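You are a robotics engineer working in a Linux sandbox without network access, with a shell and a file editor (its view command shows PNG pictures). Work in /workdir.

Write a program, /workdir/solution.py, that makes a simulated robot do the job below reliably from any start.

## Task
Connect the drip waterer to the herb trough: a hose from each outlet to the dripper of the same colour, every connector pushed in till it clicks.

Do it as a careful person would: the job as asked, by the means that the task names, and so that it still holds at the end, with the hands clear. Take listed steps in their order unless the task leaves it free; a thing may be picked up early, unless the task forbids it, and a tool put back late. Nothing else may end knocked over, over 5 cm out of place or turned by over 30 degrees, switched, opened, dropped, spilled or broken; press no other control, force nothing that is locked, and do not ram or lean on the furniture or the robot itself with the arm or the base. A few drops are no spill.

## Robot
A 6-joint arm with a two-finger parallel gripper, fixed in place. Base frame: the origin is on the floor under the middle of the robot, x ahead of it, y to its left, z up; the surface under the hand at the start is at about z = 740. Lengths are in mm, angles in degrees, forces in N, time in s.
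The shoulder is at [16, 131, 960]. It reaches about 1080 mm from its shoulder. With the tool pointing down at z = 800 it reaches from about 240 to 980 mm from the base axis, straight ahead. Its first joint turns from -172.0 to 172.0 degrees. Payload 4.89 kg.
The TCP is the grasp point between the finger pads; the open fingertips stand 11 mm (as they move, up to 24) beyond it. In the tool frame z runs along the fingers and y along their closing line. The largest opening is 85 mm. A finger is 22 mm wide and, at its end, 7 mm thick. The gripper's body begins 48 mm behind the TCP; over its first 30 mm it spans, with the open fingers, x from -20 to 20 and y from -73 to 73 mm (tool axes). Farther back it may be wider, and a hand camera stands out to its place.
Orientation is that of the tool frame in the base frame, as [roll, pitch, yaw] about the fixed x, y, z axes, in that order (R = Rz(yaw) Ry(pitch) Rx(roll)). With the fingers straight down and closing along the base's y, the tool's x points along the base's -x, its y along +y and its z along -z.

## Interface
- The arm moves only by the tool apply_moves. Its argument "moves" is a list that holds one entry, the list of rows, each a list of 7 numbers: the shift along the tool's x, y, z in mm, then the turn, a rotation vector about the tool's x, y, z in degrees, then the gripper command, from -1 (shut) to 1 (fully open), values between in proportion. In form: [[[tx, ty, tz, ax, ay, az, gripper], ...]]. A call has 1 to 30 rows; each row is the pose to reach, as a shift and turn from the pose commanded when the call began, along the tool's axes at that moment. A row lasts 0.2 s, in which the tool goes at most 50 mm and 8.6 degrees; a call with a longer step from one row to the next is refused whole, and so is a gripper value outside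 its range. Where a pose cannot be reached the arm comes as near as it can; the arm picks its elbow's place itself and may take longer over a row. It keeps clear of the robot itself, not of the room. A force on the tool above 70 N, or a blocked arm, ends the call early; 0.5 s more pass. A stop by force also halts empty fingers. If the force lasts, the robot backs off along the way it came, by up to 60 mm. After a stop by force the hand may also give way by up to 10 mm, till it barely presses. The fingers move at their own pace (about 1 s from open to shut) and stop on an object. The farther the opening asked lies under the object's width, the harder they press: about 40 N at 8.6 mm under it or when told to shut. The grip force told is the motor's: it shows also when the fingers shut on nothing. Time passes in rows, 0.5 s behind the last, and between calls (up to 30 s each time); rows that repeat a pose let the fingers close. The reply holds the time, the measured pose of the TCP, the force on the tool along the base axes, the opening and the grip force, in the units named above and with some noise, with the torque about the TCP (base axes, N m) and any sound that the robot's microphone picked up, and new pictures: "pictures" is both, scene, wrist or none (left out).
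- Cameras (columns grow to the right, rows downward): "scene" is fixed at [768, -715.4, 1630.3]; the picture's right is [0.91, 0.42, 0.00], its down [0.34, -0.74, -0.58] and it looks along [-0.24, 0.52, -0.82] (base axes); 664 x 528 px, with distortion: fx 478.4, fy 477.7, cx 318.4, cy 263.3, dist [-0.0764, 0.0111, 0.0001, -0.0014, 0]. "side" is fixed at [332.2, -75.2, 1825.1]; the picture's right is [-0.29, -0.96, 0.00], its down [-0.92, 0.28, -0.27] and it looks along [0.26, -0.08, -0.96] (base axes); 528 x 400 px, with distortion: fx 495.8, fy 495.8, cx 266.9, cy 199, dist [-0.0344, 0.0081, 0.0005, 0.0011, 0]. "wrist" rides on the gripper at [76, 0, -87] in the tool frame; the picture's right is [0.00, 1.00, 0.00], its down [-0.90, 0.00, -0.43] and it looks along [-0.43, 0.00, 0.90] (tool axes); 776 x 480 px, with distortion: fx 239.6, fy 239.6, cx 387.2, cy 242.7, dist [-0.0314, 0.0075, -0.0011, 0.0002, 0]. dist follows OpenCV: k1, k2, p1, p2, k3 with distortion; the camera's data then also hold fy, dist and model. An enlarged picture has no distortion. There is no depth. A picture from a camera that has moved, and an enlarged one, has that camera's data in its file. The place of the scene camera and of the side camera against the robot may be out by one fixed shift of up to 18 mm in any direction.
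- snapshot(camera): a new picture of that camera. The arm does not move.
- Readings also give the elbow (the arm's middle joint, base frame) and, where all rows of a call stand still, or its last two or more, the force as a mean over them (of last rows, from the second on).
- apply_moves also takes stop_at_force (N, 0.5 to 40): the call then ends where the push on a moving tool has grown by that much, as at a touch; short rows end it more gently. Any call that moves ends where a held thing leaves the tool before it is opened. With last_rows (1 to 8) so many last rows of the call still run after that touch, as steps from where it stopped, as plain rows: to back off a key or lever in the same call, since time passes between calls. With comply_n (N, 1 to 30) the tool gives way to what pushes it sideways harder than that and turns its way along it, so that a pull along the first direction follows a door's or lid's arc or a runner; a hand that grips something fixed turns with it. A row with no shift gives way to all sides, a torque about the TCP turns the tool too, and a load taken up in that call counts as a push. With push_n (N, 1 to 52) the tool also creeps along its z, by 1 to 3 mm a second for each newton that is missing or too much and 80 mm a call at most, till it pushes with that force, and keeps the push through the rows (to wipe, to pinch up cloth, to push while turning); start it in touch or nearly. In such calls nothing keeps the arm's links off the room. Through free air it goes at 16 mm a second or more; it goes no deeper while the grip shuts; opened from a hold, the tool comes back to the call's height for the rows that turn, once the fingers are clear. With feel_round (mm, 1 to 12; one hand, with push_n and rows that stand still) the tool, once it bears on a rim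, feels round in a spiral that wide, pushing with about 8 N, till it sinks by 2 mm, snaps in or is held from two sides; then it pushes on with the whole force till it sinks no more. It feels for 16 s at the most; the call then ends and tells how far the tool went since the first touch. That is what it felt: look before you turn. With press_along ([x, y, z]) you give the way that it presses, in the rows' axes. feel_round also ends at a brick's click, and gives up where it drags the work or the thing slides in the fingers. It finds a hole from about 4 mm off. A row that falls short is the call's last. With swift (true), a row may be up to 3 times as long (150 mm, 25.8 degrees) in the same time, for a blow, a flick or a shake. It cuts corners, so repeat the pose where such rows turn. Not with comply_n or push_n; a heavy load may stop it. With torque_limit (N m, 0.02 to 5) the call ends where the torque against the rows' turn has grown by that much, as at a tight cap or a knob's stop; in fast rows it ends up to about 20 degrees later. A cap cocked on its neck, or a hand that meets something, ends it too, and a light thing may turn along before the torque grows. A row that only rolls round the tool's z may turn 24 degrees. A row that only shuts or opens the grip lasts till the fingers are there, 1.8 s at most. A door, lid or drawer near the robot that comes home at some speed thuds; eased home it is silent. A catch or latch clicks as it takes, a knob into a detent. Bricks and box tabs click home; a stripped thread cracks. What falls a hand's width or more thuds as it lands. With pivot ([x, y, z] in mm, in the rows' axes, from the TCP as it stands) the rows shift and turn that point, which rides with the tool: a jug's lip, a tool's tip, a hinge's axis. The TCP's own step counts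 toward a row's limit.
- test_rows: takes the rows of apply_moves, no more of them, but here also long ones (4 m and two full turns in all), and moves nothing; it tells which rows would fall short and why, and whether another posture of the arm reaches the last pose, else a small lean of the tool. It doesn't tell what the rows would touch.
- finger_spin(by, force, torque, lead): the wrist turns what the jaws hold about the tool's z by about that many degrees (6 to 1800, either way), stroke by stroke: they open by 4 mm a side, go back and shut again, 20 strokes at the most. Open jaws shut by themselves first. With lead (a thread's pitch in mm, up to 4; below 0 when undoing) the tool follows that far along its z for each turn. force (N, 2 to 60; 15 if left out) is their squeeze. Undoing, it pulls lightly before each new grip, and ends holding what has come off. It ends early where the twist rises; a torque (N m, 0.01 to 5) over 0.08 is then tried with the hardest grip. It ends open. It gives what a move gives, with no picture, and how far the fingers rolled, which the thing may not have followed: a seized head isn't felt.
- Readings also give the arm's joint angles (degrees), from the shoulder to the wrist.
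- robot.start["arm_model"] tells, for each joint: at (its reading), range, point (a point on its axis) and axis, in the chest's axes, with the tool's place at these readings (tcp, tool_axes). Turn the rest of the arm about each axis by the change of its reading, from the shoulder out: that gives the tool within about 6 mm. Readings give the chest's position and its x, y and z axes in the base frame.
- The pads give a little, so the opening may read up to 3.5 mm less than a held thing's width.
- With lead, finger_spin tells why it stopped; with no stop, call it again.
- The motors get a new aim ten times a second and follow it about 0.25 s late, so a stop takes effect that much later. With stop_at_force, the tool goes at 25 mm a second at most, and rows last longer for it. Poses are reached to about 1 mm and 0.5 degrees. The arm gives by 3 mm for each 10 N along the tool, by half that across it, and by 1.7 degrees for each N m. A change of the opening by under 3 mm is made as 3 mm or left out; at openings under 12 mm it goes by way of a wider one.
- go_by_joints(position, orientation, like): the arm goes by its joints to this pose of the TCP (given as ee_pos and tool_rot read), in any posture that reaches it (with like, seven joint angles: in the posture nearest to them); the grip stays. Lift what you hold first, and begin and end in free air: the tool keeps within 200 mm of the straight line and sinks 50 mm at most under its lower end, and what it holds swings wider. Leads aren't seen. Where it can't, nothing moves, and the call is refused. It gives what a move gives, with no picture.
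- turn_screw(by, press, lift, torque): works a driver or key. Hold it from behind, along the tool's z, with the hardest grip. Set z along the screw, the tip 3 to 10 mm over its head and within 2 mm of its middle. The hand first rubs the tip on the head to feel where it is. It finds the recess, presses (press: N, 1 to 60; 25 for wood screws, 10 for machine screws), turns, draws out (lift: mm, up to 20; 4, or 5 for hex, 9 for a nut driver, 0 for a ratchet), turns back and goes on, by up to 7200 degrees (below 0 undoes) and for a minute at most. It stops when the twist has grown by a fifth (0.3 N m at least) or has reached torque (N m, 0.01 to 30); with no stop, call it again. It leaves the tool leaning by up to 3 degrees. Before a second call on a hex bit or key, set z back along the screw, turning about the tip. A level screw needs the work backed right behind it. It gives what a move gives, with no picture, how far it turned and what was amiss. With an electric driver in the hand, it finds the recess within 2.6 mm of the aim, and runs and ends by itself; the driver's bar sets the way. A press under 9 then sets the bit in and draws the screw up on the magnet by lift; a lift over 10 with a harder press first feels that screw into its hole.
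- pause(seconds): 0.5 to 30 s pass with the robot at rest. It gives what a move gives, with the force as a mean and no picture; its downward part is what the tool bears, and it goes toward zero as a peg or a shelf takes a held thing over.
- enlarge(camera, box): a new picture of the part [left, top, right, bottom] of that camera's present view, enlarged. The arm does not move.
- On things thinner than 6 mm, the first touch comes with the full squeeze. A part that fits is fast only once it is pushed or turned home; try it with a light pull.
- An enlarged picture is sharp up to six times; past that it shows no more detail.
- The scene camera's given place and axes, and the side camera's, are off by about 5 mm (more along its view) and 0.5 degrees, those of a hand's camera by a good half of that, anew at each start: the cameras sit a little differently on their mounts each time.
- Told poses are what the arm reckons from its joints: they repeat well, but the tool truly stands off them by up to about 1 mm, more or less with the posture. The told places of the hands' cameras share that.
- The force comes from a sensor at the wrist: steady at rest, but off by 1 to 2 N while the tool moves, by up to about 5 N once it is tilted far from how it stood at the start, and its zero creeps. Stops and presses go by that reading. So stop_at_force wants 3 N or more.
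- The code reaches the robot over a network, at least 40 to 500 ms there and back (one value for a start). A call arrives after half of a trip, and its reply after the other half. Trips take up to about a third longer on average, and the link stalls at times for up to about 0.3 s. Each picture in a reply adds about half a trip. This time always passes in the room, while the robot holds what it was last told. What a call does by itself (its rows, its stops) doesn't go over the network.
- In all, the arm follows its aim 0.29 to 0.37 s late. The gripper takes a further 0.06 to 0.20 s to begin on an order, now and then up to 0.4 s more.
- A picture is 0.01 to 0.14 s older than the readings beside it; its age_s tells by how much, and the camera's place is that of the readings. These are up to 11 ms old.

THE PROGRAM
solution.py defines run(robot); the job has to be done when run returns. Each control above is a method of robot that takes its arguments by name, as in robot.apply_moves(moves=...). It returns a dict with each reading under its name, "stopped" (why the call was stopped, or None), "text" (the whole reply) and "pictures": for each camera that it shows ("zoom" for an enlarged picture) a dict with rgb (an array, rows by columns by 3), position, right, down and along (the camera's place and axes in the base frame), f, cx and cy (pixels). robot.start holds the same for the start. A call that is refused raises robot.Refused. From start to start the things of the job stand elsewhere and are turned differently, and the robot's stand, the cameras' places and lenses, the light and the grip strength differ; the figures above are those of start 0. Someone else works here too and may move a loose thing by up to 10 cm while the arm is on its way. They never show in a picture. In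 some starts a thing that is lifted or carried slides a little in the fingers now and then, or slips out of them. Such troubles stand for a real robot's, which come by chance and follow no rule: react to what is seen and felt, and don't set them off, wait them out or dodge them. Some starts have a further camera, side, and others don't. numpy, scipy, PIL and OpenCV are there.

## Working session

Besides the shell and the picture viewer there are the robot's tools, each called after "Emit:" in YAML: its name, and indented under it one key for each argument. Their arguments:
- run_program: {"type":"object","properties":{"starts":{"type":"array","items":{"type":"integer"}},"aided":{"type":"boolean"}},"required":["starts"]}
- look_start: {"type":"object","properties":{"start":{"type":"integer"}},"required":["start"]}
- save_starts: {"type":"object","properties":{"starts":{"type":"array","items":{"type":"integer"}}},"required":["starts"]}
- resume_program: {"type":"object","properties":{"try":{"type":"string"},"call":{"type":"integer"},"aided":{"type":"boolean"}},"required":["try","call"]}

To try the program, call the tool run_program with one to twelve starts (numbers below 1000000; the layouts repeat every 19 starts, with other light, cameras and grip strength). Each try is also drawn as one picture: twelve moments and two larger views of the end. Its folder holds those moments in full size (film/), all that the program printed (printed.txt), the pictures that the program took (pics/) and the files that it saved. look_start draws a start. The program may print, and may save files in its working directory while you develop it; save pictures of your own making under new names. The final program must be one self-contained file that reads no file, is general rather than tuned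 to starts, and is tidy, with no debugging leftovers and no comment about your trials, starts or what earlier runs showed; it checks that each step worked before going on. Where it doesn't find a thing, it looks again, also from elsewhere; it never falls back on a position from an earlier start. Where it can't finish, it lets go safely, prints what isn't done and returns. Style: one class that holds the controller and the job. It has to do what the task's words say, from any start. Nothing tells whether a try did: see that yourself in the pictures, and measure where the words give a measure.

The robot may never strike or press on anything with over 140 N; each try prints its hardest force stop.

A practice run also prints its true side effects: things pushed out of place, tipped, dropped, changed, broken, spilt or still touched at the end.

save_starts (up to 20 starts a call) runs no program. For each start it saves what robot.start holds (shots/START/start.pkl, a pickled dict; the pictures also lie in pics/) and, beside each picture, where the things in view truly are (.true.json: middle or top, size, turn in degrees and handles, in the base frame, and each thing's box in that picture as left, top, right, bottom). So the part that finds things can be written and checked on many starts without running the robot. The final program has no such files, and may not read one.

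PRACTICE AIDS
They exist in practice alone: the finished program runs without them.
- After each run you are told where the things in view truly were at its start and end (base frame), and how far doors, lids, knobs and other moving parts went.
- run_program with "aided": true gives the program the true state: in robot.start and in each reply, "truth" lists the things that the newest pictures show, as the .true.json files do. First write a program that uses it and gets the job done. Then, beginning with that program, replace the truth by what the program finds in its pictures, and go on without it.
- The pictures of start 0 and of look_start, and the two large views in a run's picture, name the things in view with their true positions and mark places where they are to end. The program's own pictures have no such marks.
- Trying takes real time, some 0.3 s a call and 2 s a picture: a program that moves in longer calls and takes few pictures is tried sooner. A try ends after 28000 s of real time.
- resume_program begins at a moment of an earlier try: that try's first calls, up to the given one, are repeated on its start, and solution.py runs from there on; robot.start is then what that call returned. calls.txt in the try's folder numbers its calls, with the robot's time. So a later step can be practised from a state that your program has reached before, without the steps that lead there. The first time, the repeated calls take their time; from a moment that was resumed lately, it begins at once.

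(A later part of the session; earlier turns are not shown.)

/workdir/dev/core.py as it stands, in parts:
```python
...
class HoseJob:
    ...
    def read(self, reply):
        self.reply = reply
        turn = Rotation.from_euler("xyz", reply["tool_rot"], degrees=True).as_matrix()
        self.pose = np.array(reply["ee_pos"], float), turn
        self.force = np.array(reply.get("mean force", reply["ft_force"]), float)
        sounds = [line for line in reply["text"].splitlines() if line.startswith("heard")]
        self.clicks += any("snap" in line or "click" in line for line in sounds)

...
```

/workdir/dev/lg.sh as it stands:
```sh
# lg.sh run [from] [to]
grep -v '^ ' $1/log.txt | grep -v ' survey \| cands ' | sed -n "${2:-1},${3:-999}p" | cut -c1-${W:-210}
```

```bash
cd /workdir; sed -n 860,1316p dev/core.py
```

```text
    def others(self, colour):
        """The plugged hoses of the other colours."""
        return [hose for other, hose in self.hoses.items() if other != colour]

    def room(self, positions, turns, hoses):
        """For tool poses: the arm's distance from rigid things (NaN if out of reach) and from these hoses."""
        reached = self.reaches(positions, turns)
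        rigid, soft = np.full(reached.shape, np.nan), np.full(reached.shape, 99.0)
        positions, turns = positions[reached], np.broadcast_to(turns, reached.shape + (3, 3))[reached]
        hand = positions[:, None] + self.balls[:, :3] @ turns.swapaxes(1, 2)
        points = np.concatenate([hand, self.joints(positions, turns)[1]], 1)
        radii = np.append(self.balls[:, 3], [55, 62, 68, 55, 55])
        gaps = points[..., 2] - self.top - PLANT_HEIGHT - 5
        low = gaps - radii < 10
        gaps[low] = self.clearance(points[low])
        rigid[reached] = (gaps - radii).min(1)
        if hoses:
            tree = cKDTree(np.concatenate(hoses)[::2])
            soft[reached] = np.minimum((tree.query(points, distance_upper_bound=70)[0] - radii).min(1), 99)
        return rigid, soft

    def pose_costs(self, positions, turns, hoses, margin=8):
        """What it costs to pass through tool poses: much if the hand presses into a hose, which may then trap it."""
        rigid, soft = self.room(positions, turns, hoses)
        cost = np.maximum(margin - rigid, 0) + 0.3 * np.clip(12 - soft, 0, 25) + 0.7 * np.clip(-2 - soft, 0, 15)
        return np.where(rigid <= 0.5, np.inf, cost)

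    def way_costs(self, positions, turns, hoses):
        """What it costs to reach and leave tool poses, for each length of backing off along the fingers."""
        def leg(back, up, margin=8):
            cost = self.pose_costs(positions - back * turns[..., 2] + up * UP, turns, hoses, margin)
            return np.where(np.isnan(cost), 2 if up > 60 else np.inf, cost)

        shared = leg(0, 0, margin=3)
        positions = np.where(np.isfinite(shared)[..., None], positions, np.nan)
        shared = shared + sum(leg(back, up) for back, up in ((20, 0), (45, 0), (70, 0), (0, 45), (0, 100), (0, 160)))
        return np.array([shared + 0.01 * back + sum(leg(part, 0) for part in range(back, 70, -50))
                         + sum(leg(back, up) for up in range(50, 250 - back, 60)) for back in BACK_OFFS])

    def backed_off(self, pose, hoses):
        """The pose drawn back along the fingers to where the hand is free to rise."""
        back = BACK_OFFS[self.way_costs(pose[0][None], pose[1][None], hoses).argmin()]
        return pose[0] - back * pose[1][:, 2], pose[1]

    def grips(self, connector, hoses):
        """Places, turns and costs [lean, way round] of the tool poses that hold a connector as deep as can be."""
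        sunk = max(self.top - OUTLET_HEIGHT + 6 - connector[0][2], 0) * UP  # it may lie off the board, on the table
        middle, axis = connector[0] + sunk, connector[1]
        headings = swung(across(-UP + 1e-3 * EAST, axis), axis, ROUNDS)
        depths = np.arange(-6, 7, 0.5)[:, None, None]
        positions, turns = grip_pose(middle, axis, headings, LEANS[:, None], depths)
        ends = lattice([-PAD_HALF, PAD_HALF], [-OPENING / 2 - 7, -7, 7, OPENING / 2 + 7], [FINGER_END]).reshape(-1, 3)
        gap = self.clearance(positions[..., None, :] + ends @ turns.swapaxes(-1, -2)).min(-1)
        bite = depths + PAD_HALF * np.cos(np.radians(LEANS))[:, None]
        cost = np.maximum(3 - gap, 0) + 0.5 * np.abs(depths - DEPTH) + 3 * np.maximum(6.5 - bite, 0)
        cost[(gap < 0.8) | (bite < 3.8)] = np.inf
        positions = np.take_along_axis(positions, cost.argmin(0)[None, :, :, None], 0)[0]
        cost = cost.min(0) + self.way_costs(positions, turns, hoses).min(0) + 0.3 * np.abs(LEANS - 35)[:, None]
        for position, turn in self.failed:
            apart = norm(positions - position, axis=-1) / 40 + norm(turns - turn, axis=(2, 3)) / 0.8
            cost += 20 * np.exp(-apart ** 2)
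        return positions - sunk, turns, cost

    def best_pair(self, grips, seats, extra):
        """(Cost, grip pose, pose at the socket) of the best two poses of the same lean, and the latter's way round."""
        first, last = (self.joints(*poses[:2])[0] for poses in (grips, seats))
        moved = np.nan_to_num(np.abs(first[:, :, None] - last[:, None]))
        cost = (grips[2][:, :, None] + seats[2][:, None] + extra
                + 0.015 * moved.sum(-1) + np.maximum(moved[..., 5] - 170, 0))
        lean, grip, seat = np.unravel_index(cost.argmin(), cost.shape)
        poses = (grips[0][lean, grip], grips[1][lean, grip]), (seats[0][lean, seat], seats[1][lean, seat])
        return (cost.min(), *poses), seat

    def landing(self, socket, flop, heading):
        """(Cost, place, detour) of the best landing for the free end of a hose that flops over from a socket."""
        places = socket + (DETOURS[:, None] / 2 + LANDINGS) @ [flop, heading]
        places[..., 2] = self.top - OUTLET_HEIGHT + TIP
        axis = unit(-UP - 0.25 * flop)
        headings = across(swung(flop, UP, np.arange(60, 301, 15)), axis)
        poses = grip_pose(places[:, :, None, None], axis, headings, np.array([[30], [35], [42]]), 0.0)
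        rigid, soft = self.room(*poses, list(self.hoses.values()))
        middle, axes = self.row_frame(OUTLETS)
        cost = 100 / (1 + 2 * ((rigid > 1.5) & (soft > 0)).sum((2, 3))) + np.maximum((middle - places) @ axes[:, 0], 0)
        course = np.linspace(socket, places.mean(1), 9)[4:, :, None, :2]
        over_sockets = ramp(norm(course - self.sockets[..., :2].reshape(-1, 2), axis=-1).min((0, 2)), 32, 20)
        cost = cost.mean(1) + 0.5 * norm(DETOURS, axis=1) + 40 * over_sockets
        return cost.min(), places[cost.argmin()].mean(0), DETOURS[cost.argmin()] @ [flop, heading]

    def crossing(self, points):
        """How near points come to lying under or over a plugged hose, from 0 to 1."""
        if not self.hoses:
            return np.zeros(points.shape[:-1])
        return ramp(cKDTree(np.concatenate(list(self.hoses.values()))[:, :2]).query(points[..., :2])[0], 45, 10)

    def scarce(self, colour, place):
        """Whether the loose hoses on a place's side of the waterer are all needed by other colours."""
        middle, axes = self.row_frame(OUTLETS)
        places = np.array([place] + [connector[0] for connector, _ in self.spares])
        side, *sides = np.sign((places - middle) @ axes[:, 1])
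        wanted = np.sign(self.ranks().sum(0))[~self.filled.any(0) & (np.arange(5) != colour)]
        return sides.count(side) <= 2 * (wanted == side).sum()

    def neighbours(self, hose):
        """The middles of the connectors of the other loose hoses."""
        return np.reshape([connector[0] for connector, other in self.spares if not same_hose(other, hose)], (-1, 3))

    def plan_first(self, colour, ends):
        """For each loose end, the best way to plug it in so that the hose's other end lands where it can be taken."""
        arches, plans = list(self.hoses.values()), [[] for _ in ends]
        grips = [self.grips(connector, arches + [hose[6:]]) for connector, hose in ends]
        for row, socket in enumerate(self.sockets[:, colour]):
            seats = self.grips((socket + BODY * UP, -UP), arches)
            for side in 1, -1:
                landings = [self.landing(socket, side * turn[:, 1], across(turn[:, 2], UP))
                            if cost < np.inf else (cost, socket, UP)
                            for turn, cost in zip(seats[1][0], seats[2].min(0))]
                awkward, places, detours = map(np.array, zip(*landings))
                for (connector, hose), grip, options in zip(ends, grips, plans):
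                    twist = np.abs(carry_yaws(connector, grip, seats))
                    curl = side * grip[1][0, :, :, 1] @ (hose.mean(0) - connector[0])
                    jostles = (norm(self.neighbours(hose) - hose[-1], axis=1) < 50).any()
                    cost = (awkward + 50 * self.crossing(np.linspace(hose[-1], places, 20)).max(0)
                            + 40 * self.scarce(colour, connector[0]) + 12 * jostles
                            + np.where(curl >= 0, 0, np.inf)[:, None] + 0.03 * twist + 0.2 * np.maximum(twist - 100, 0)
                            + np.interp(norm(connector[0] - socket), [25, 35, 635], [-100, 0, 40]))
                    pair, way = self.best_pair(grip, seats, cost)
                    options.append(Plan(*pair, row, connector, hose, places[way], detours[way]))
        return [min(options, key=lambda plan: plan.cost) for options in plans]

    def plan_second(self, colour, ends):
        """For each place of a hose's free end, the best way to plug it in without winding the hose round the hand."""
        row, others, plans = self.filled[:, colour].argmin(), self.others(colour), []
        plugged, socket = self.sockets[[1 - row, row], colour]
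        seats = self.grips((socket + BODY * UP, -UP), others)
        for connector, hose in ends:
            grips = self.grips(connector, others + [hose[6:]])
            twist, towards = carry_yaws(connector, grips, seats), plugged - connector[0]
            before = yaw_between(-grips[1][..., 2], towards)[..., None] % 360
            after = before + yaw_between(towards, plugged - socket) - twist
            wound = sum(np.maximum(np.abs(bearing - 180) - 120, 0) for bearing in (before, after))
            cost = (0.03 * np.abs(after - before) + 0.05 * np.abs(after - 180) + 0.3 * wound
                    + 0.5 * np.maximum(LEANS - 35, 0)[:, None, None])
            plans.append(Plan(*self.best_pair(grips, seats, cost)[0], row, connector, hose))
        return plans

    def better_places(self, colour, connector, hose):
        """A loose end as it would lie on the free places beside the waterer."""
        middle, axes = self.row_frame(OUTLETS)
        places = middle + PARKING @ axes.T + (7 + 16 * abs(connector[1][2]) - OUTLET_HEIGHT) * UP
        taken = self.others(colour) + [other for _, other in self.spares if not same_hose(other, hose)]
        free = self.clearance(places + 40 * UP) > 30
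        if taken:
            free &= cdist(places[:, :2], np.concatenate(taken)[:, :2]).min(1) > 35
        for plug in self.sockets[self.filled[:, colour], colour]:
            free &= norm(places - plug, axis=1) < 0.65 * HOSE_LENGTH
        shifts = sorted((shift for shift in places[free] - connector[0] if 30 < norm(shift) < 260), key=norm)
        fading = ramp(np.arange(len(hose)), len(hose), 10)[:, None]
        return [((connector[0] + shift, connector[1]), hose + fading * shift) for shift in shifts[:5]]

    def carry_way(self, start, goal, held):
        """The way that takes a held connector straight to a goal, yawing the short way round if the joints allow."""
        pitch = Rotation.align_vectors([goal[1] @ held[1]], [start[1] @ held[1]])[0].as_rotvec()
        yaw = Rotation.from_matrix(goal[1] @ (Rotation.from_rotvec(pitch).as_matrix() @ start[1]).T).as_rotvec()[2]
        first, last = (position + turn @ held[0] for position, turn in (start, goal))
        for yaw in yaw, yaw - np.copysign(2 * np.pi, yaw):
            def way(share):
                change = Rotation.from_rotvec(share * yaw * UP) * Rotation.from_rotvec(share * pitch)
                turns = change.as_matrix() @ start[1]
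                return first + share * (last - first) - turns @ held[0], turns
            poses = way(np.linspace(0, 1, 60)[:, None])
            if self.reaches(*poses).all() and np.abs(np.diff(self.joints(*poses)[0], axis=0)).max() < 30:
                return way
        return None

    # ---------------------------------------------------------------- handling a connector

    def holding(self):
        return self.opening == 0 and 10.5 < self.reply["width"] < 17

    def approach(self, grip, hoses):
        """Brings the open fingers to just before a grip pose."""
        before, near = self.backed_off(grip, hoses), grip[0] - BACK_OFFS[0] * grip[1][:, 2]
        self.opening = OPENING
        if not (self.travel(*self.highest(*before)) and self.descend(*before)
                and self.go(near, step=5, stop_at_force=9)):
            raise Trouble("the hand met something on its way to a hose", grip)
        self.settle()

    def pinch(self, grip):
        """Goes on to a grip pose and shuts the fingers."""
        self.go(*grip, step=5, rest=1, stop_at_force=7)
        if norm(self.aim[0] - grip[0]) > 7:
            raise Trouble("the fingers met something beside a hose", grip)
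        self.set_opening(0)
        self.trail = [self.aim]

    def take(self, connector, hose, grip, hoses):
        """Grips a connector, if it still is where it was seen; gives it in the tool frame."""
        self.approach(grip, hoses + [hose[6:]])
        shift = refit_connector(self.enlarge(connector[0], 45), *connector)
        if shift is None:
            raise Trouble("a connector is not to be seen where it was", grip)
        if norm(shift) > 9:
            raise Trouble("a connector is no longer where it was seen")
        beside = (self.neighbours(hose) - connector[0] - shift) @ grip[1]
        beside = beside[np.hypot(beside[:, 0], beside[:, 2]) < 30, 1]
        between = -np.sign(beside) @ np.clip((OPENING + 7 - np.abs(beside)) / 2, 0, 10)
        self.pinch((grip[0] + shift + between * grip[1][:, 1], grip[1]))  # a finger goes midway to a close neighbour
        if not self.holding():
            raise Trouble("the fingers missed a connector", grip)
        return self.check_hold(((connector[0] + shift - self.pose[0]) @ self.pose[1], connector[1] @ self.pose[1]))

    def lay_aside(self, colour, connector, hose, shift):
        """Shifts a loose end, held by its connector or else by its hose; tells whether there was a hold for it."""
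        holds = [(0, connector)]
        holds += [(i, (hose[i], unit(hose[i - 1] - hose[i + 1]))) for i in (6, 12, 18) if i + 1 < len(hose)]
        options = []
        for (i, (middle, axis)), sign in itertools.product(holds, (1, -1)):
            hoses = self.others(colour) + [hose[i + 8:]]
            positions, turns, costs = self.grips((middle, sign * axis), hoses)
            costs += self.way_costs(positions + shift + 10 * UP, turns, self.others(colour)).min(0) + i
            best = np.unravel_index(costs.argmin(), costs.shape)
            options.append((costs[best], (positions[best], turns[best]), hoses))
        cost, grip, hoses = min(options, key=lambda option: option[0])
        if cost == np.inf:
            return False
        self.approach(grip, hoses)
        self.pinch(grip)
        way, lifts = np.linspace(0, shift * [1, 1, 0], 12), np.array([12, 50, 120])[:, None, None] * UP
        costs = self.pose_costs(grip[0] + lifts + way, grip[1], self.others(colour)) + 0.002 * lifts[..., 2]
        costs += 5 * np.maximum(12 - self.clearance(connector[0] + lifts + way), 0)
        lifted = grip[0] + lifts[np.nan_to_num(costs, nan=99, posinf=99).sum(1).argmin(), 0]
        if self.go(lifted, step=5, stop_at_force=6):
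            self.go(lifted + shift * [1, 1, 0], step=5, stop_at_force=6)
        self.go(np.append(self.aim[0][:2], grip[0][2] + shift[2] + 2), step=4, stop_at_force=4)
        self.let_go(self.others(colour))
        return True

    def check_hold(self, held):
        """Sees how the connector sits in the fingers."""
        if not self.holding():
            raise Trouble("a connector slipped out of the fingers")
        seen, met = self.fit_held(self.enlarge(self.pose[0] + self.pose[1] @ (held[0] + 1.5 * held[1]), 31), held)
        held = held[0] * [1, 0, 1], unit(held[1] * [1, 0, 1])
        slid = norm(seen[0] - held[0] + TIP * (seen[1] - held[1]))
        return seen if met > min(0.5 + 0.02 * slid, 0.76) else held

    def check_room(self, position, turn):
        if not self.room(position[None], turn, [])[0] > -6:
            raise Trouble("a connector has turned too far in the fingers", self.trail[0])

    def plan_carry(self, held, goal, hoses, tether, hang):
        """Two ways, up and across, that bring a held connector over a goal.

        The hose's other end is either plugged in at `tether` or dangles at `hang` in the tool frame.
        """
        position, turn = self.aim
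        upright = Rotation.align_vectors([goal[1] @ held[1]], [turn @ held[1]])[0].as_matrix() @ turn
        first, last = position + turn @ held[0], goal[0] + goal[1] @ held[0]
        tree = cKDTree(np.concatenate(hoses + [np.zeros((1, 3))]))
        plans, share = [], np.linspace(0, 1, 30)[:, None]
        levels = np.arange(max(first[2] + LIFT, last[2]), self.top + 420, 25)
        for level, tipped in itertools.product(levels, (upright, turn)):
            start = np.append(first[:2], level) - tipped @ held[0], tipped
            end = goal[0] + (level - last[2]) * UP, goal[1]
            ways = (straight((position + LIFT * UP, turn), start),
                    self.carry_way(start, end, held) or self.sweep(start, end, min(start[0][2], end[0][2])))
            positions, turns = (np.concatenate(both) for both in zip(ways[0](share[::3]), ways[1](share)))
            rigid, soft = self.room(positions, turns, hoses)
            tips, boots = (positions + turns @ (held[0] + along * held[1]) for along in (TIP, -BOOT))
            rigid = np.nan_to_num(np.minimum(rigid, self.clearance(tips) - 3), nan=-30)
            soft = np.minimum(soft, tree.query(tips)[0] - 8)[10:]
            cost = 10 * np.maximum(8 - rigid, 0).max() + 0.2 * np.clip(12 - soft, 0, 25).sum() + 0.03 * level
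            if tether is not None:
                cost += 0.5 * max(norm(boots - tether, axis=1).max() - 0.72 * HOSE_LENGTH, 0)
            if hang is not None:
                dangling = (positions + turns @ hang)[10:] - TIP * UP
                cost += np.maximum(20 - self.clearance(dangling), 0).clip(0, 30).max() + 8 * (tipped is turn)
                cost += 40 * (self.crossing(dangling) * (dangling[:, 2] < self.top + ARCH_HEIGHT)).max()
            plans.append((cost, ways))
        return min(plans, key=lambda plan: plan[0])[1]

    def carry(self, held, goals, hoses, tether=None, hang=None):
        """Lifts a held connector over what is in the way and lowers it to one goal after the other."""
        up, over = self.plan_carry(held, goals[0], hoses, tether, hang)
        rows = paced(straight(self.aim, up(0)), 12) + paced(up, 15, 5) + paced(over, 20, 4)
        self.trail += rows + [pose for leg in zip([rows[-1], *goals], goals) for pose in paced(straight(*leg), 12)]
        guard = {"stop_at_force": 6} if self.filled.any() else {}
        if not (self.follow(rows, **guard) and all(self.descend(*goal) for goal in goals)):
            raise Trouble("a connector was lost or stopped on its way", self.trail[0])
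        self.settle()

    def press(self, force, floor):
        """Pushes down in short steps till a click is heard, the force is reached or the tool is down at a height."""
        clicks = self.clicks
        while self.clicks == clicks and self.force[2] < force and min(self.pose[0][2], self.aim[0][2] + 15) > floor:
            if not self.go(self.aim[0] - 2.2 * UP, rest=2) or not self.holding():
                raise Trouble("a connector slipped while it was pushed")
        return self.clicks > clicks

    def insert(self, held, heading, socket):
        """Feels for the hole round the place where it was seen, then pushes the connector in till it clicks."""
        sideways, sunk = np.cross(UP, heading), 0
        for pecks in PECKS[:1], PECKS[:7], PECKS[7:]:
            held = self.check_hold(held)
            self.check_room(*holding_pose(held, heading, socket - BODY * UP))
            for ahead, aside in pecks:
                position, turn = holding_pose(held, heading, socket + ahead * heading + aside * sideways)
                self.go(position + 2 * UP, turn, step=8, rest=2)
                zero = self.force[2]
                if self.press(zero + 8, position[2] - 9):
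                    return
                entered = position[2] - self.pose[0][2] > 3
                if entered and self.force[2] > zero + 4 and self.push_home(zero, position[2] - 15, heading):
                    return
                self.go(position + 2 * UP, step=8)
                if entered:
                    sunk += 1
                    break
            self.go(*holding_pose(held, heading, socket + HOVER * UP), step=8)
            self.settle()
            if sunk > 1:
                break
        raise Trouble("a connector did not click in", self.aim)

    def push_home(self, zero, floor, heading):
        """Pushes an entered connector on; if it binds, leans on it a little from either side."""
        entered = self.aim[0]
        for ahead in 2, -2, 0:
            if self.press(zero + 29, floor):
                return True
            self.go(entered + ahead * heading, step=3, rest=2)
        return False

    def let_go(self, hoses):
        """Opens the fingers and draws the hand back and up, out from under any hose that catches it."""
        self.go(*self.pose, rest=1)
        self.set_opening(OPENING)
        self.go(*self.backed_off(self.aim, hoses), step=3, stop_at_force=4)
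        for swing in 0, 70, -70, 130, -130, 180:
            if not self.reply["stopped"]:
                self.go(*self.highest(*self.aim), step=4, stop_at_force=4)
            if not self.reply["stopped"]:
                break
            if self.room(self.aim[0][None] - 25 * UP, self.aim[1][None], [])[0] > 5:
                self.go(self.aim[0] - 25 * UP, step=5, stop_at_force=4)
            self.go(self.aim[0] + 60 * swung(across(-self.aim[1][:, 2], UP), UP, swing), step=3, stop_at_force=4)

    def recover(self):
        """Takes what the hand holds back the way it came, sets it down and gets the hand clear."""
        if self.opening == 0 and self.reply["width"] > 3:
            apart = [norm(position - self.aim[0]) + 100 * norm(turn - self.aim[1]) for position, turn in self.trail]
            back = self.trail[max(np.argmin(apart) - 1, 0)::-1]
            if not self.follow(paced(straight(self.aim, back[0]), 8) + back, stop_at_force=10):
                self.go(np.append(self.aim[0][:2], self.top - OUTLET_HEIGHT), step=2, stop_at_force=4)
        if self.aim[0][2] < self.top + CLEAR_HEIGHT - 60 or self.opening == 0:
            self.let_go(list(self.hoses.values()))

    # ---------------------------------------------------------------- the job

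    def order(self):
        """The colours: first any in the middle of both rows, which needs room, then on from the trough's nearer end."""
        ranks = self.ranks()
        at_an_end = np.abs(ranks).max(0) == 2
        return np.lexsort((ranks[DRIPPERS] * (-1 if ranks[DRIPPERS, ~at_an_end].sum() > 0 else 1), at_an_end))

    def colour_name(self, colour):
        hue = 360 * colorsys.rgb_to_hsv(*self.colours[OUTLETS, colour] / self.white)[0]
        return min(HUES, key=lambda name: abs((HUES[name] - hue + 180) % 360 - 180))

    def plug(self, colour, plan):
        """Takes a connector, brings it to its socket and clicks it in."""
        others, socket, heading = self.others(colour), self.sockets[plan.row, colour], across(plan.seat[1][:, 2], UP)
        held = self.take(plan.connector, plan.hose, plan.grip, others)
        hover, turn = holding_pose(held, heading, socket + HOVER * UP)
        self.check_room(hover, turn)
        if plan.landing is None:
            self.carry(held, [(hover, turn)], others, tether=self.sockets[1 - plan.row, colour] + (BODY + BOOT) * UP)
        else:
            hang = held[0] + ((plan.landing - plan.detour / 2 - socket) * [1, 1, 0] - HANG * UP) @ turn
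            goals = hover + TOUCH_DOWN * UP + plan.detour, hover + TOUCH_DOWN * UP, hover
            self.carry(held, [(goal, turn) for goal in goals], others, hang=hang)
        view = self.enlarge(socket, 30)
        if angle(view["position"] - socket, UP) < 72 and self.bareness(view, plan.row, colour) < 0.25:
            raise Trouble("a socket is covered or no longer where it was seen", plan.seat)
        self.insert(held, heading, socket)
        self.filled[plan.row, colour] = True
        self.let_go(others)

    def choose(self, colour, ends, planner):
        """The best plan for any of these loose ends; where that is awkward, an end is laid elsewhere instead."""
        best = min(planner(colour, ends), key=lambda plan: plan.cost)
        if best.cost > AWKWARD:
            moves = [(end, moved) for end in ends for moved in self.better_places(colour, *end)]
            plans = planner(colour, [moved for _, moved in moves])
            shifts = [moved[0][0] - end[0][0] for end, moved in moves]
            costs = [plan.cost + 35 + 0.1 * norm(shift) for plan, shift in zip(plans, shifts)]
            for i in np.argsort(costs)[:6]:
                if costs[i] < best.cost and self.lay_aside(colour, *moves[i][0], shifts[i]):
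                    raise Trouble("a loose end had to be laid in a better place")
        if best.cost == np.inf:
            raise Trouble("no loose end lies where it can be taken")
        return best

    def plug_first_end(self, colour):
        if not self.spares:
            self.find_spares()
        plan = self.choose(colour, self.spares, self.plan_first)
        self.plug(colour, plan)
        self.spares = [spare for spare in self.spares if not same_hose(spare[1], plan.hose)]
        self.hoses[colour], self.free_ends[colour] = plan.landing[None], plan.landing

    def plug_second_end(self, colour):
        self.plug(colour, self.choose(colour, [self.find_free_end(colour)], self.plan_second))
        self.inspect()

    def connect_all(self):
        """Works through the colours; one that keeps failing is left till the others are done."""
        order, failures = self.order(), np.zeros(5, int)
        while left := [colour for colour in order if not self.filled[:, colour].all() and failures[colour] < TRIES]:
            colour = min(left, key=lambda colour: 2 * failures[colour] // TRIES)
            try:
                (self.plug_second_end if self.filled[:, colour].any() else self.plug_first_end)(colour)
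            except Trouble as trouble:
                print(f"{self.colour_name(colour).capitalize()} hose: {trouble}; looking again.")
                failures[colour] += 1
                self.failed += trouble.poses
                self.recover()
                if not self.filled[:, colour].any():
                    self.spares = []
                self.inspect()

    def report(self):
        if not self.sockets.any():
            print("Not done: no hose is connected.")
            return
        for colour in range(5):
            name = self.colour_name(colour)
            for row in np.flatnonzero(~self.filled[:, colour]):
                print(f"Not done: the {name} {('outlet', 'dripper')[row]} has no hose.")
            if self.filled[:, colour].all():
                doubt = "" if self.joined[colour] else ", but was not seen all along"
                print(f"The {name} hose has clicked in at both ends{doubt}.")

    def run(self):
        try:
            self.find_sockets()
            self.connect_all()
        except (Trouble, self.robot.Refused) as trouble:
            print(f"Stopping: {trouble}.")
            self.recover()
        self.report()


def run(robot):
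    HoseJob(robot).run()
```

```bash
cd /workdir; cat dev/hooks.py dev/faults.py; cat dev/lg2.sh; ls runs
```

```text
# ======================= development only
import pickle, time, traceback
np.set_printoptions(precision=1, suppress=True, linewidth=250, legacy='1.25')
Z = UP
CAP = 8; TMAX = 4000
LOG = open('log.txt', 'w')
def say(*a): print(*a, file=LOG, flush=True)
class Spy:
    def __init__(s, robot): s.r = robot; s.start = robot.start; s.Refused = robot.Refused; s.n = 0; s.truth = None; s.loud = False; s.meta = open('meta.pkl', 'wb'); s.fmax = 0
    def __getattr__(s, name):
        def call(**kw):
            rep = getattr(s.r, name)(**kw); s.n += 1
            if rep.get('truth'): s.truth = rep['truth']
            if name == 'apply_moves':
                extra = [l for l in rep['text'].split('\n') if l.split(':')[0] not in ('time','ee_pos','tool_rot','ft_force','torque','width','finger_force','joint angles','elbow','chest position','chest axes',"joints allow a turn about the tool's z of",'mean force')]
                say(f'{"   " if extra or s.loud else "  ."}#{s.n} t{rep["time"]} p', np.array(rep['ee_pos']), 'F', rep.get('mean force', rep['ft_force']), 'w', rep['width'], 'q', np.round(rep['joint angles']).astype(int), extra or '')
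            for c in rep.get('pictures', {}).values():
                c['id'] = s.n; d = {k: v for k, v in c.items() if k != 'rgb'}; d['truth'] = rep.get('truth'); pickle.dump(d, s.meta); s.meta.flush()
            return rep
        return call
def dump(job, name, **kw):
    d = {k: v for k, v in vars(job).items() if k not in ('robot', 'reply', 'balls', 'rng')}; d['lens'] = {k: v for k, v in d['lens'].items() if k != 'picture'}; d['lens']['rgb'] = np.zeros(d['lens']['rgb'].shape[:2] + (0,))
    d['reply'] = {k: v for k, v in job.reply.items() if k != 'pictures'}
    pickle.dump((d, kw), open(f'{job.robot.n:04d}_{name}.pkl', 'wb'))
def ids(views): return [v['id'] for v in views]
class Dev(HoseJob):
    def __init__(s, robot):
        super().__init__(Spy(robot)); s.W, s.u, s.v = np.zeros(3), EAST, np.cross(Z, EAST)
    def bo(s, P): return np.stack([(P-s.W)@s.u, (P-s.W)@s.v, P[..., 2]], -1).round().astype(int)
    def hd(s, a): return int(round(np.degrees(np.arctan2(a@s.v, a@s.u))))
    def find_sockets(s):
        super().find_sockets(); s.W, A = s.row_frame(0); s.u, s.v = A[:, 0], np.cross(Z, A[:, 0]); s.say('shoulder', s.bo(s.shoulder))
    def say(s, *a): say(f'#{s.robot.n} t{s.reply["time"]:.0f}', *a)
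    def near(s, m):
        ts = [t for t in s.robot.truth or [] if t['name'] == 'hose connector']
        if not ts: return ''
        t = min(ts, key=lambda t: np.linalg.norm(t['centre'] - m)); return f'err {(m - t["centre"]).round()} tilt {t["tilt"]}'
    def survey(s, target, *a, **k):
        r = super().survey(target, *a, **k); dump(s, 'survey', target=target, views=[ids(x) for x in r]); s.say('survey', s.bo(target), len(r[0])); return r
    def note_spares(s, place):
        super().note_spares(place); s.say('spares', [(*s.bo(c[0]).tolist(), len(h) * 6) for c, h in s.spares])
    def find_connectors(s, *a):
        r = super().find_connectors(*a); s.say('cands', [(round(float(l), 2), round(float(m), 2)) for l, m, c in r]); return r
    def find_free_end(s, colour):
        (m, a), h = r = super().find_free_end(colour)
        s.say('B', s.bo(m), 'tilt %.0f' % angle(a, -Z), 'dir', s.hd(a), s.near(m + 1.5 * a), len(h) * 6 - 6, s.bo(h[::17]).tolist()); return r
    def inspect(s):
        super().inspect(); s.say('inspect', s.filled.astype(int).tolist(), s.joined.astype(int), {int(c): (len(h) * 6, *s.bo(h[len(h) // 2]).tolist()) for c, h in s.hoses.items()}); say('  sockets', (s.sockets.mean(1)), s.mount)
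    def choose(s, colour, ends, planner):
        first = planner.__name__ == 'plan_first'; dump(s, 'plan1' if first else 'plan2', colour=colour, ends=ends); p = super().choose(colour, ends, planner)
        s.say('PLAN1' if first else 'PLAN2', s.colour_name(colour), 'OD'[p.row], 'from', s.bo(p.connector[0]), 'lean %.0f' % angle(p.grip[1][:, 2], p.connector[1]), 'g', s.hd(p.grip[1][:, 2]), 'h', s.hd(p.seat[1][:, 2]), *(('land', s.bo(p.landing)[:2], 'detour %.0f' % np.linalg.norm(p.detour)) if first else ()), 'cost %.0f' % p.cost); return p
    def lay_aside(s, colour, con, hose, shift):
        r = super().lay_aside(colour, con, hose, shift); s.say('LAY', s.bo(con[0]), '->', s.bo(con[0] + shift), r, r and s.bo(s.trail[0][0])); return r
    def fit_held(s, view, held):
        dump(s, 'held', held=held, pic=view['id']); (m, a), met = r = super().fit_held(view, held)
        s.say('held', m, 'lean %.1f' % np.degrees(np.arctan2(a[0], a[2])), 'dtip', m + 23 * a - held[0] - 23 * held[1], 'met %.2f' % met, s.near(s.pose[0] + s.pose[1] @ (m + 1.5 * a))); return r
    def enlarge(s, target, radius):
        v = super().enlarge(target, radius)
        if radius == 45: dump(s, 'approach', pic=v['id'], target=target)
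        return v
    def insert(s, *a):
        s.robot.loud = True; n = s.robot.n
        try: super().insert(*a); s.say('CLICK after', s.robot.n - n, 'calls')
        finally: s.robot.loud = False
    def recover(s):
        s.say('TROUBLE', traceback.format_exc().strip().split('\n')[-1].split('Trouble: ')[-1]); super().recover(); s.bad = getattr(s, 'bad', 0) + 1
        if s.bad >= CAP or s.reply["time"] > TMAX: s.inspect(); raise KeyboardInterrupt
    def track_row(s, views, row):
        r = super().track_row(views, row)
        if r: s.say('ROW MOVED', row, s.bo(s.sockets[row]).tolist())
        return r
    def bareness(s, view, row, colour):
        r = super().bareness(view, row, colour); say(f'  bare #{view["id"]} {row} {colour} filled {s.filled[row, colour]} {r:.2f}'); return r
    def follow(s, poses, **k):
        r = super().follow(poses, **k)
        if not r: s.say('STOP in', '<'.join(f.name for f in traceback.extract_stack()[-2:-5:-1]), s.bo(s.pose[0]), s.force, str(s.reply['stopped'] or s.reply['text'].split('out of reach')[-1][37:90])[:50])
        return r
def run(robot):
    job = Dev(robot)
    try: job.run()
    except KeyboardInterrupt: job.say('CAPPED')
    except Exception: say('CRASH', traceback.format_exc()); raise
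    job.say('END', job.filled.sum(), job.joined.sum(), 'cpu %.0f' % time.process_time())

# ======================= fault injection (development only)
CAP = 12; TMAX = 5000
class Faulty(Dev):
    def __init__(s, robot):
        super().__init__(robot); s.rng = np.random.default_rng(int(robot.start['pictures']['wrist']['rgb'].sum()))
        s.drop_at, s.move_at, s.kind = s.rng.integers(10), s.rng.integers(7), s.rng.integers(3); s.carries = s.plans = 0; s.cut = None
        s.say('FAULTS drop', s.drop_at, 'move', s.move_at, s.kind)
    def carry(s, *a, **k):
        if s.carries == s.drop_at: s.cut = s.rng.uniform(.1, 1)
        s.carries += 1; super().carry(*a, **k)
    def follow(s, poses, **k):
        if s.cut is None: return super().follow(poses, **k)
        cut, s.cut = s.cut, None; super().follow(poses[:int(len(poses) * cut) + 1], **k); s.say('FAULT drop at', s.bo(s.pose[0]), '%.2f' % cut)
        s.set_opening(22); s.follow([s.aim] * 4); s.set_opening(0); s.reply = dict(s.reply, stopped='lost'); s.aim = s.pose; return False
    def choose(s, colour, ends, planner):
        if s.plans == s.move_at:
            d = s.rng.uniform(30, 100) * swung(EAST, UP, np.array(s.rng.uniform(0, 360)))
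            if s.kind == 2 and planner.__name__ == 'plan_first':
                s.spares = ends = [((c[0] + d, c[1]), h + d) for c, h in ends]; s.say('FAULT spares', s.bo(s.W + d)[:2])
            else:
                row = s.kind % 2; d -= s.u * max((d @ s.u) * (1 - 2 * row) - 20, 0) * (1 - 2 * row); m = s.sockets[row].mean(0)
                s.sockets[row] = m + d + swung(s.sockets[row] - m, UP, np.array(s.rng.uniform(-10, 10))); s.say('FAULT row', row, s.bo(s.W + d)[:2])
        s.plans += 1
        return super().choose(colour, ends, planner)
Dev = Faulty
for r in "$@"; do echo $r; W=170 sh /workdir/dev/lg.sh $r | grep 'PLAN\|TROUBLE\|STOP\|LAY\|END\|FAULT\|ROW\|CRASH\|CAPPED\|Error\|CLICK after [2-9][0-9]' | sed 's/^#\([0-9]*\) t[0-9]* /\1 /; s/PLAN1 //; s/PLAN2 [a-z]* [OD] from/   >/; s/  */ /g; s/lean /l/; s/cost /c/; s/detour /d/; s/from //; s/ 75[0-9]\]/]/; s/stopped in row.*//; s/land \[[^]]*\] //; s/\[ /[/g' | paste -sd'|' | cut -c1-${C:-2200}; done
002_start6
003_start6
004_start6
005_start6
006_start1
006_start10
006_start14
006_start3
007_start12
007_start2
007_start7
007_start9
008_start0
008_start1
008_start10
008_start12
008_start13
008_start14
008_start15
008_start16
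008_start18
008_start2
008_start3
008_start6
009_start7
010_start0
010_start13
010_start3
011_start11
011_start6
012_start19
012_start21
012_start22
012_start26
012_start28
012_start32
013_start38
013_start40
013_start41
013_start43
013_start45
013_start46
013_start47
013_start49
013_start53
013_start55
014_start57
014_start59
014_start60
014_start62
014_start64
014_start65
014_start66
014_start68
014_start70
014_start74
015_start58
015_start61
015_start63
015_start67
015_start69
015_start71
015_start72
015_start73
015_start75
015_start76
```

```bash
cd /workdir; cp dev/core.py dev/core_v8.py; cp dev/core.py solution.py; python3 -m pyflakes solution.py 2>&1 | head; python3 -c "import ast;ast.parse(open('solution.py').read())"; df -h /workdir | tail -1
```

```text
python3.13: No module named pyflakes
/dev/vda        252G  8.8G   73G  11% /
```

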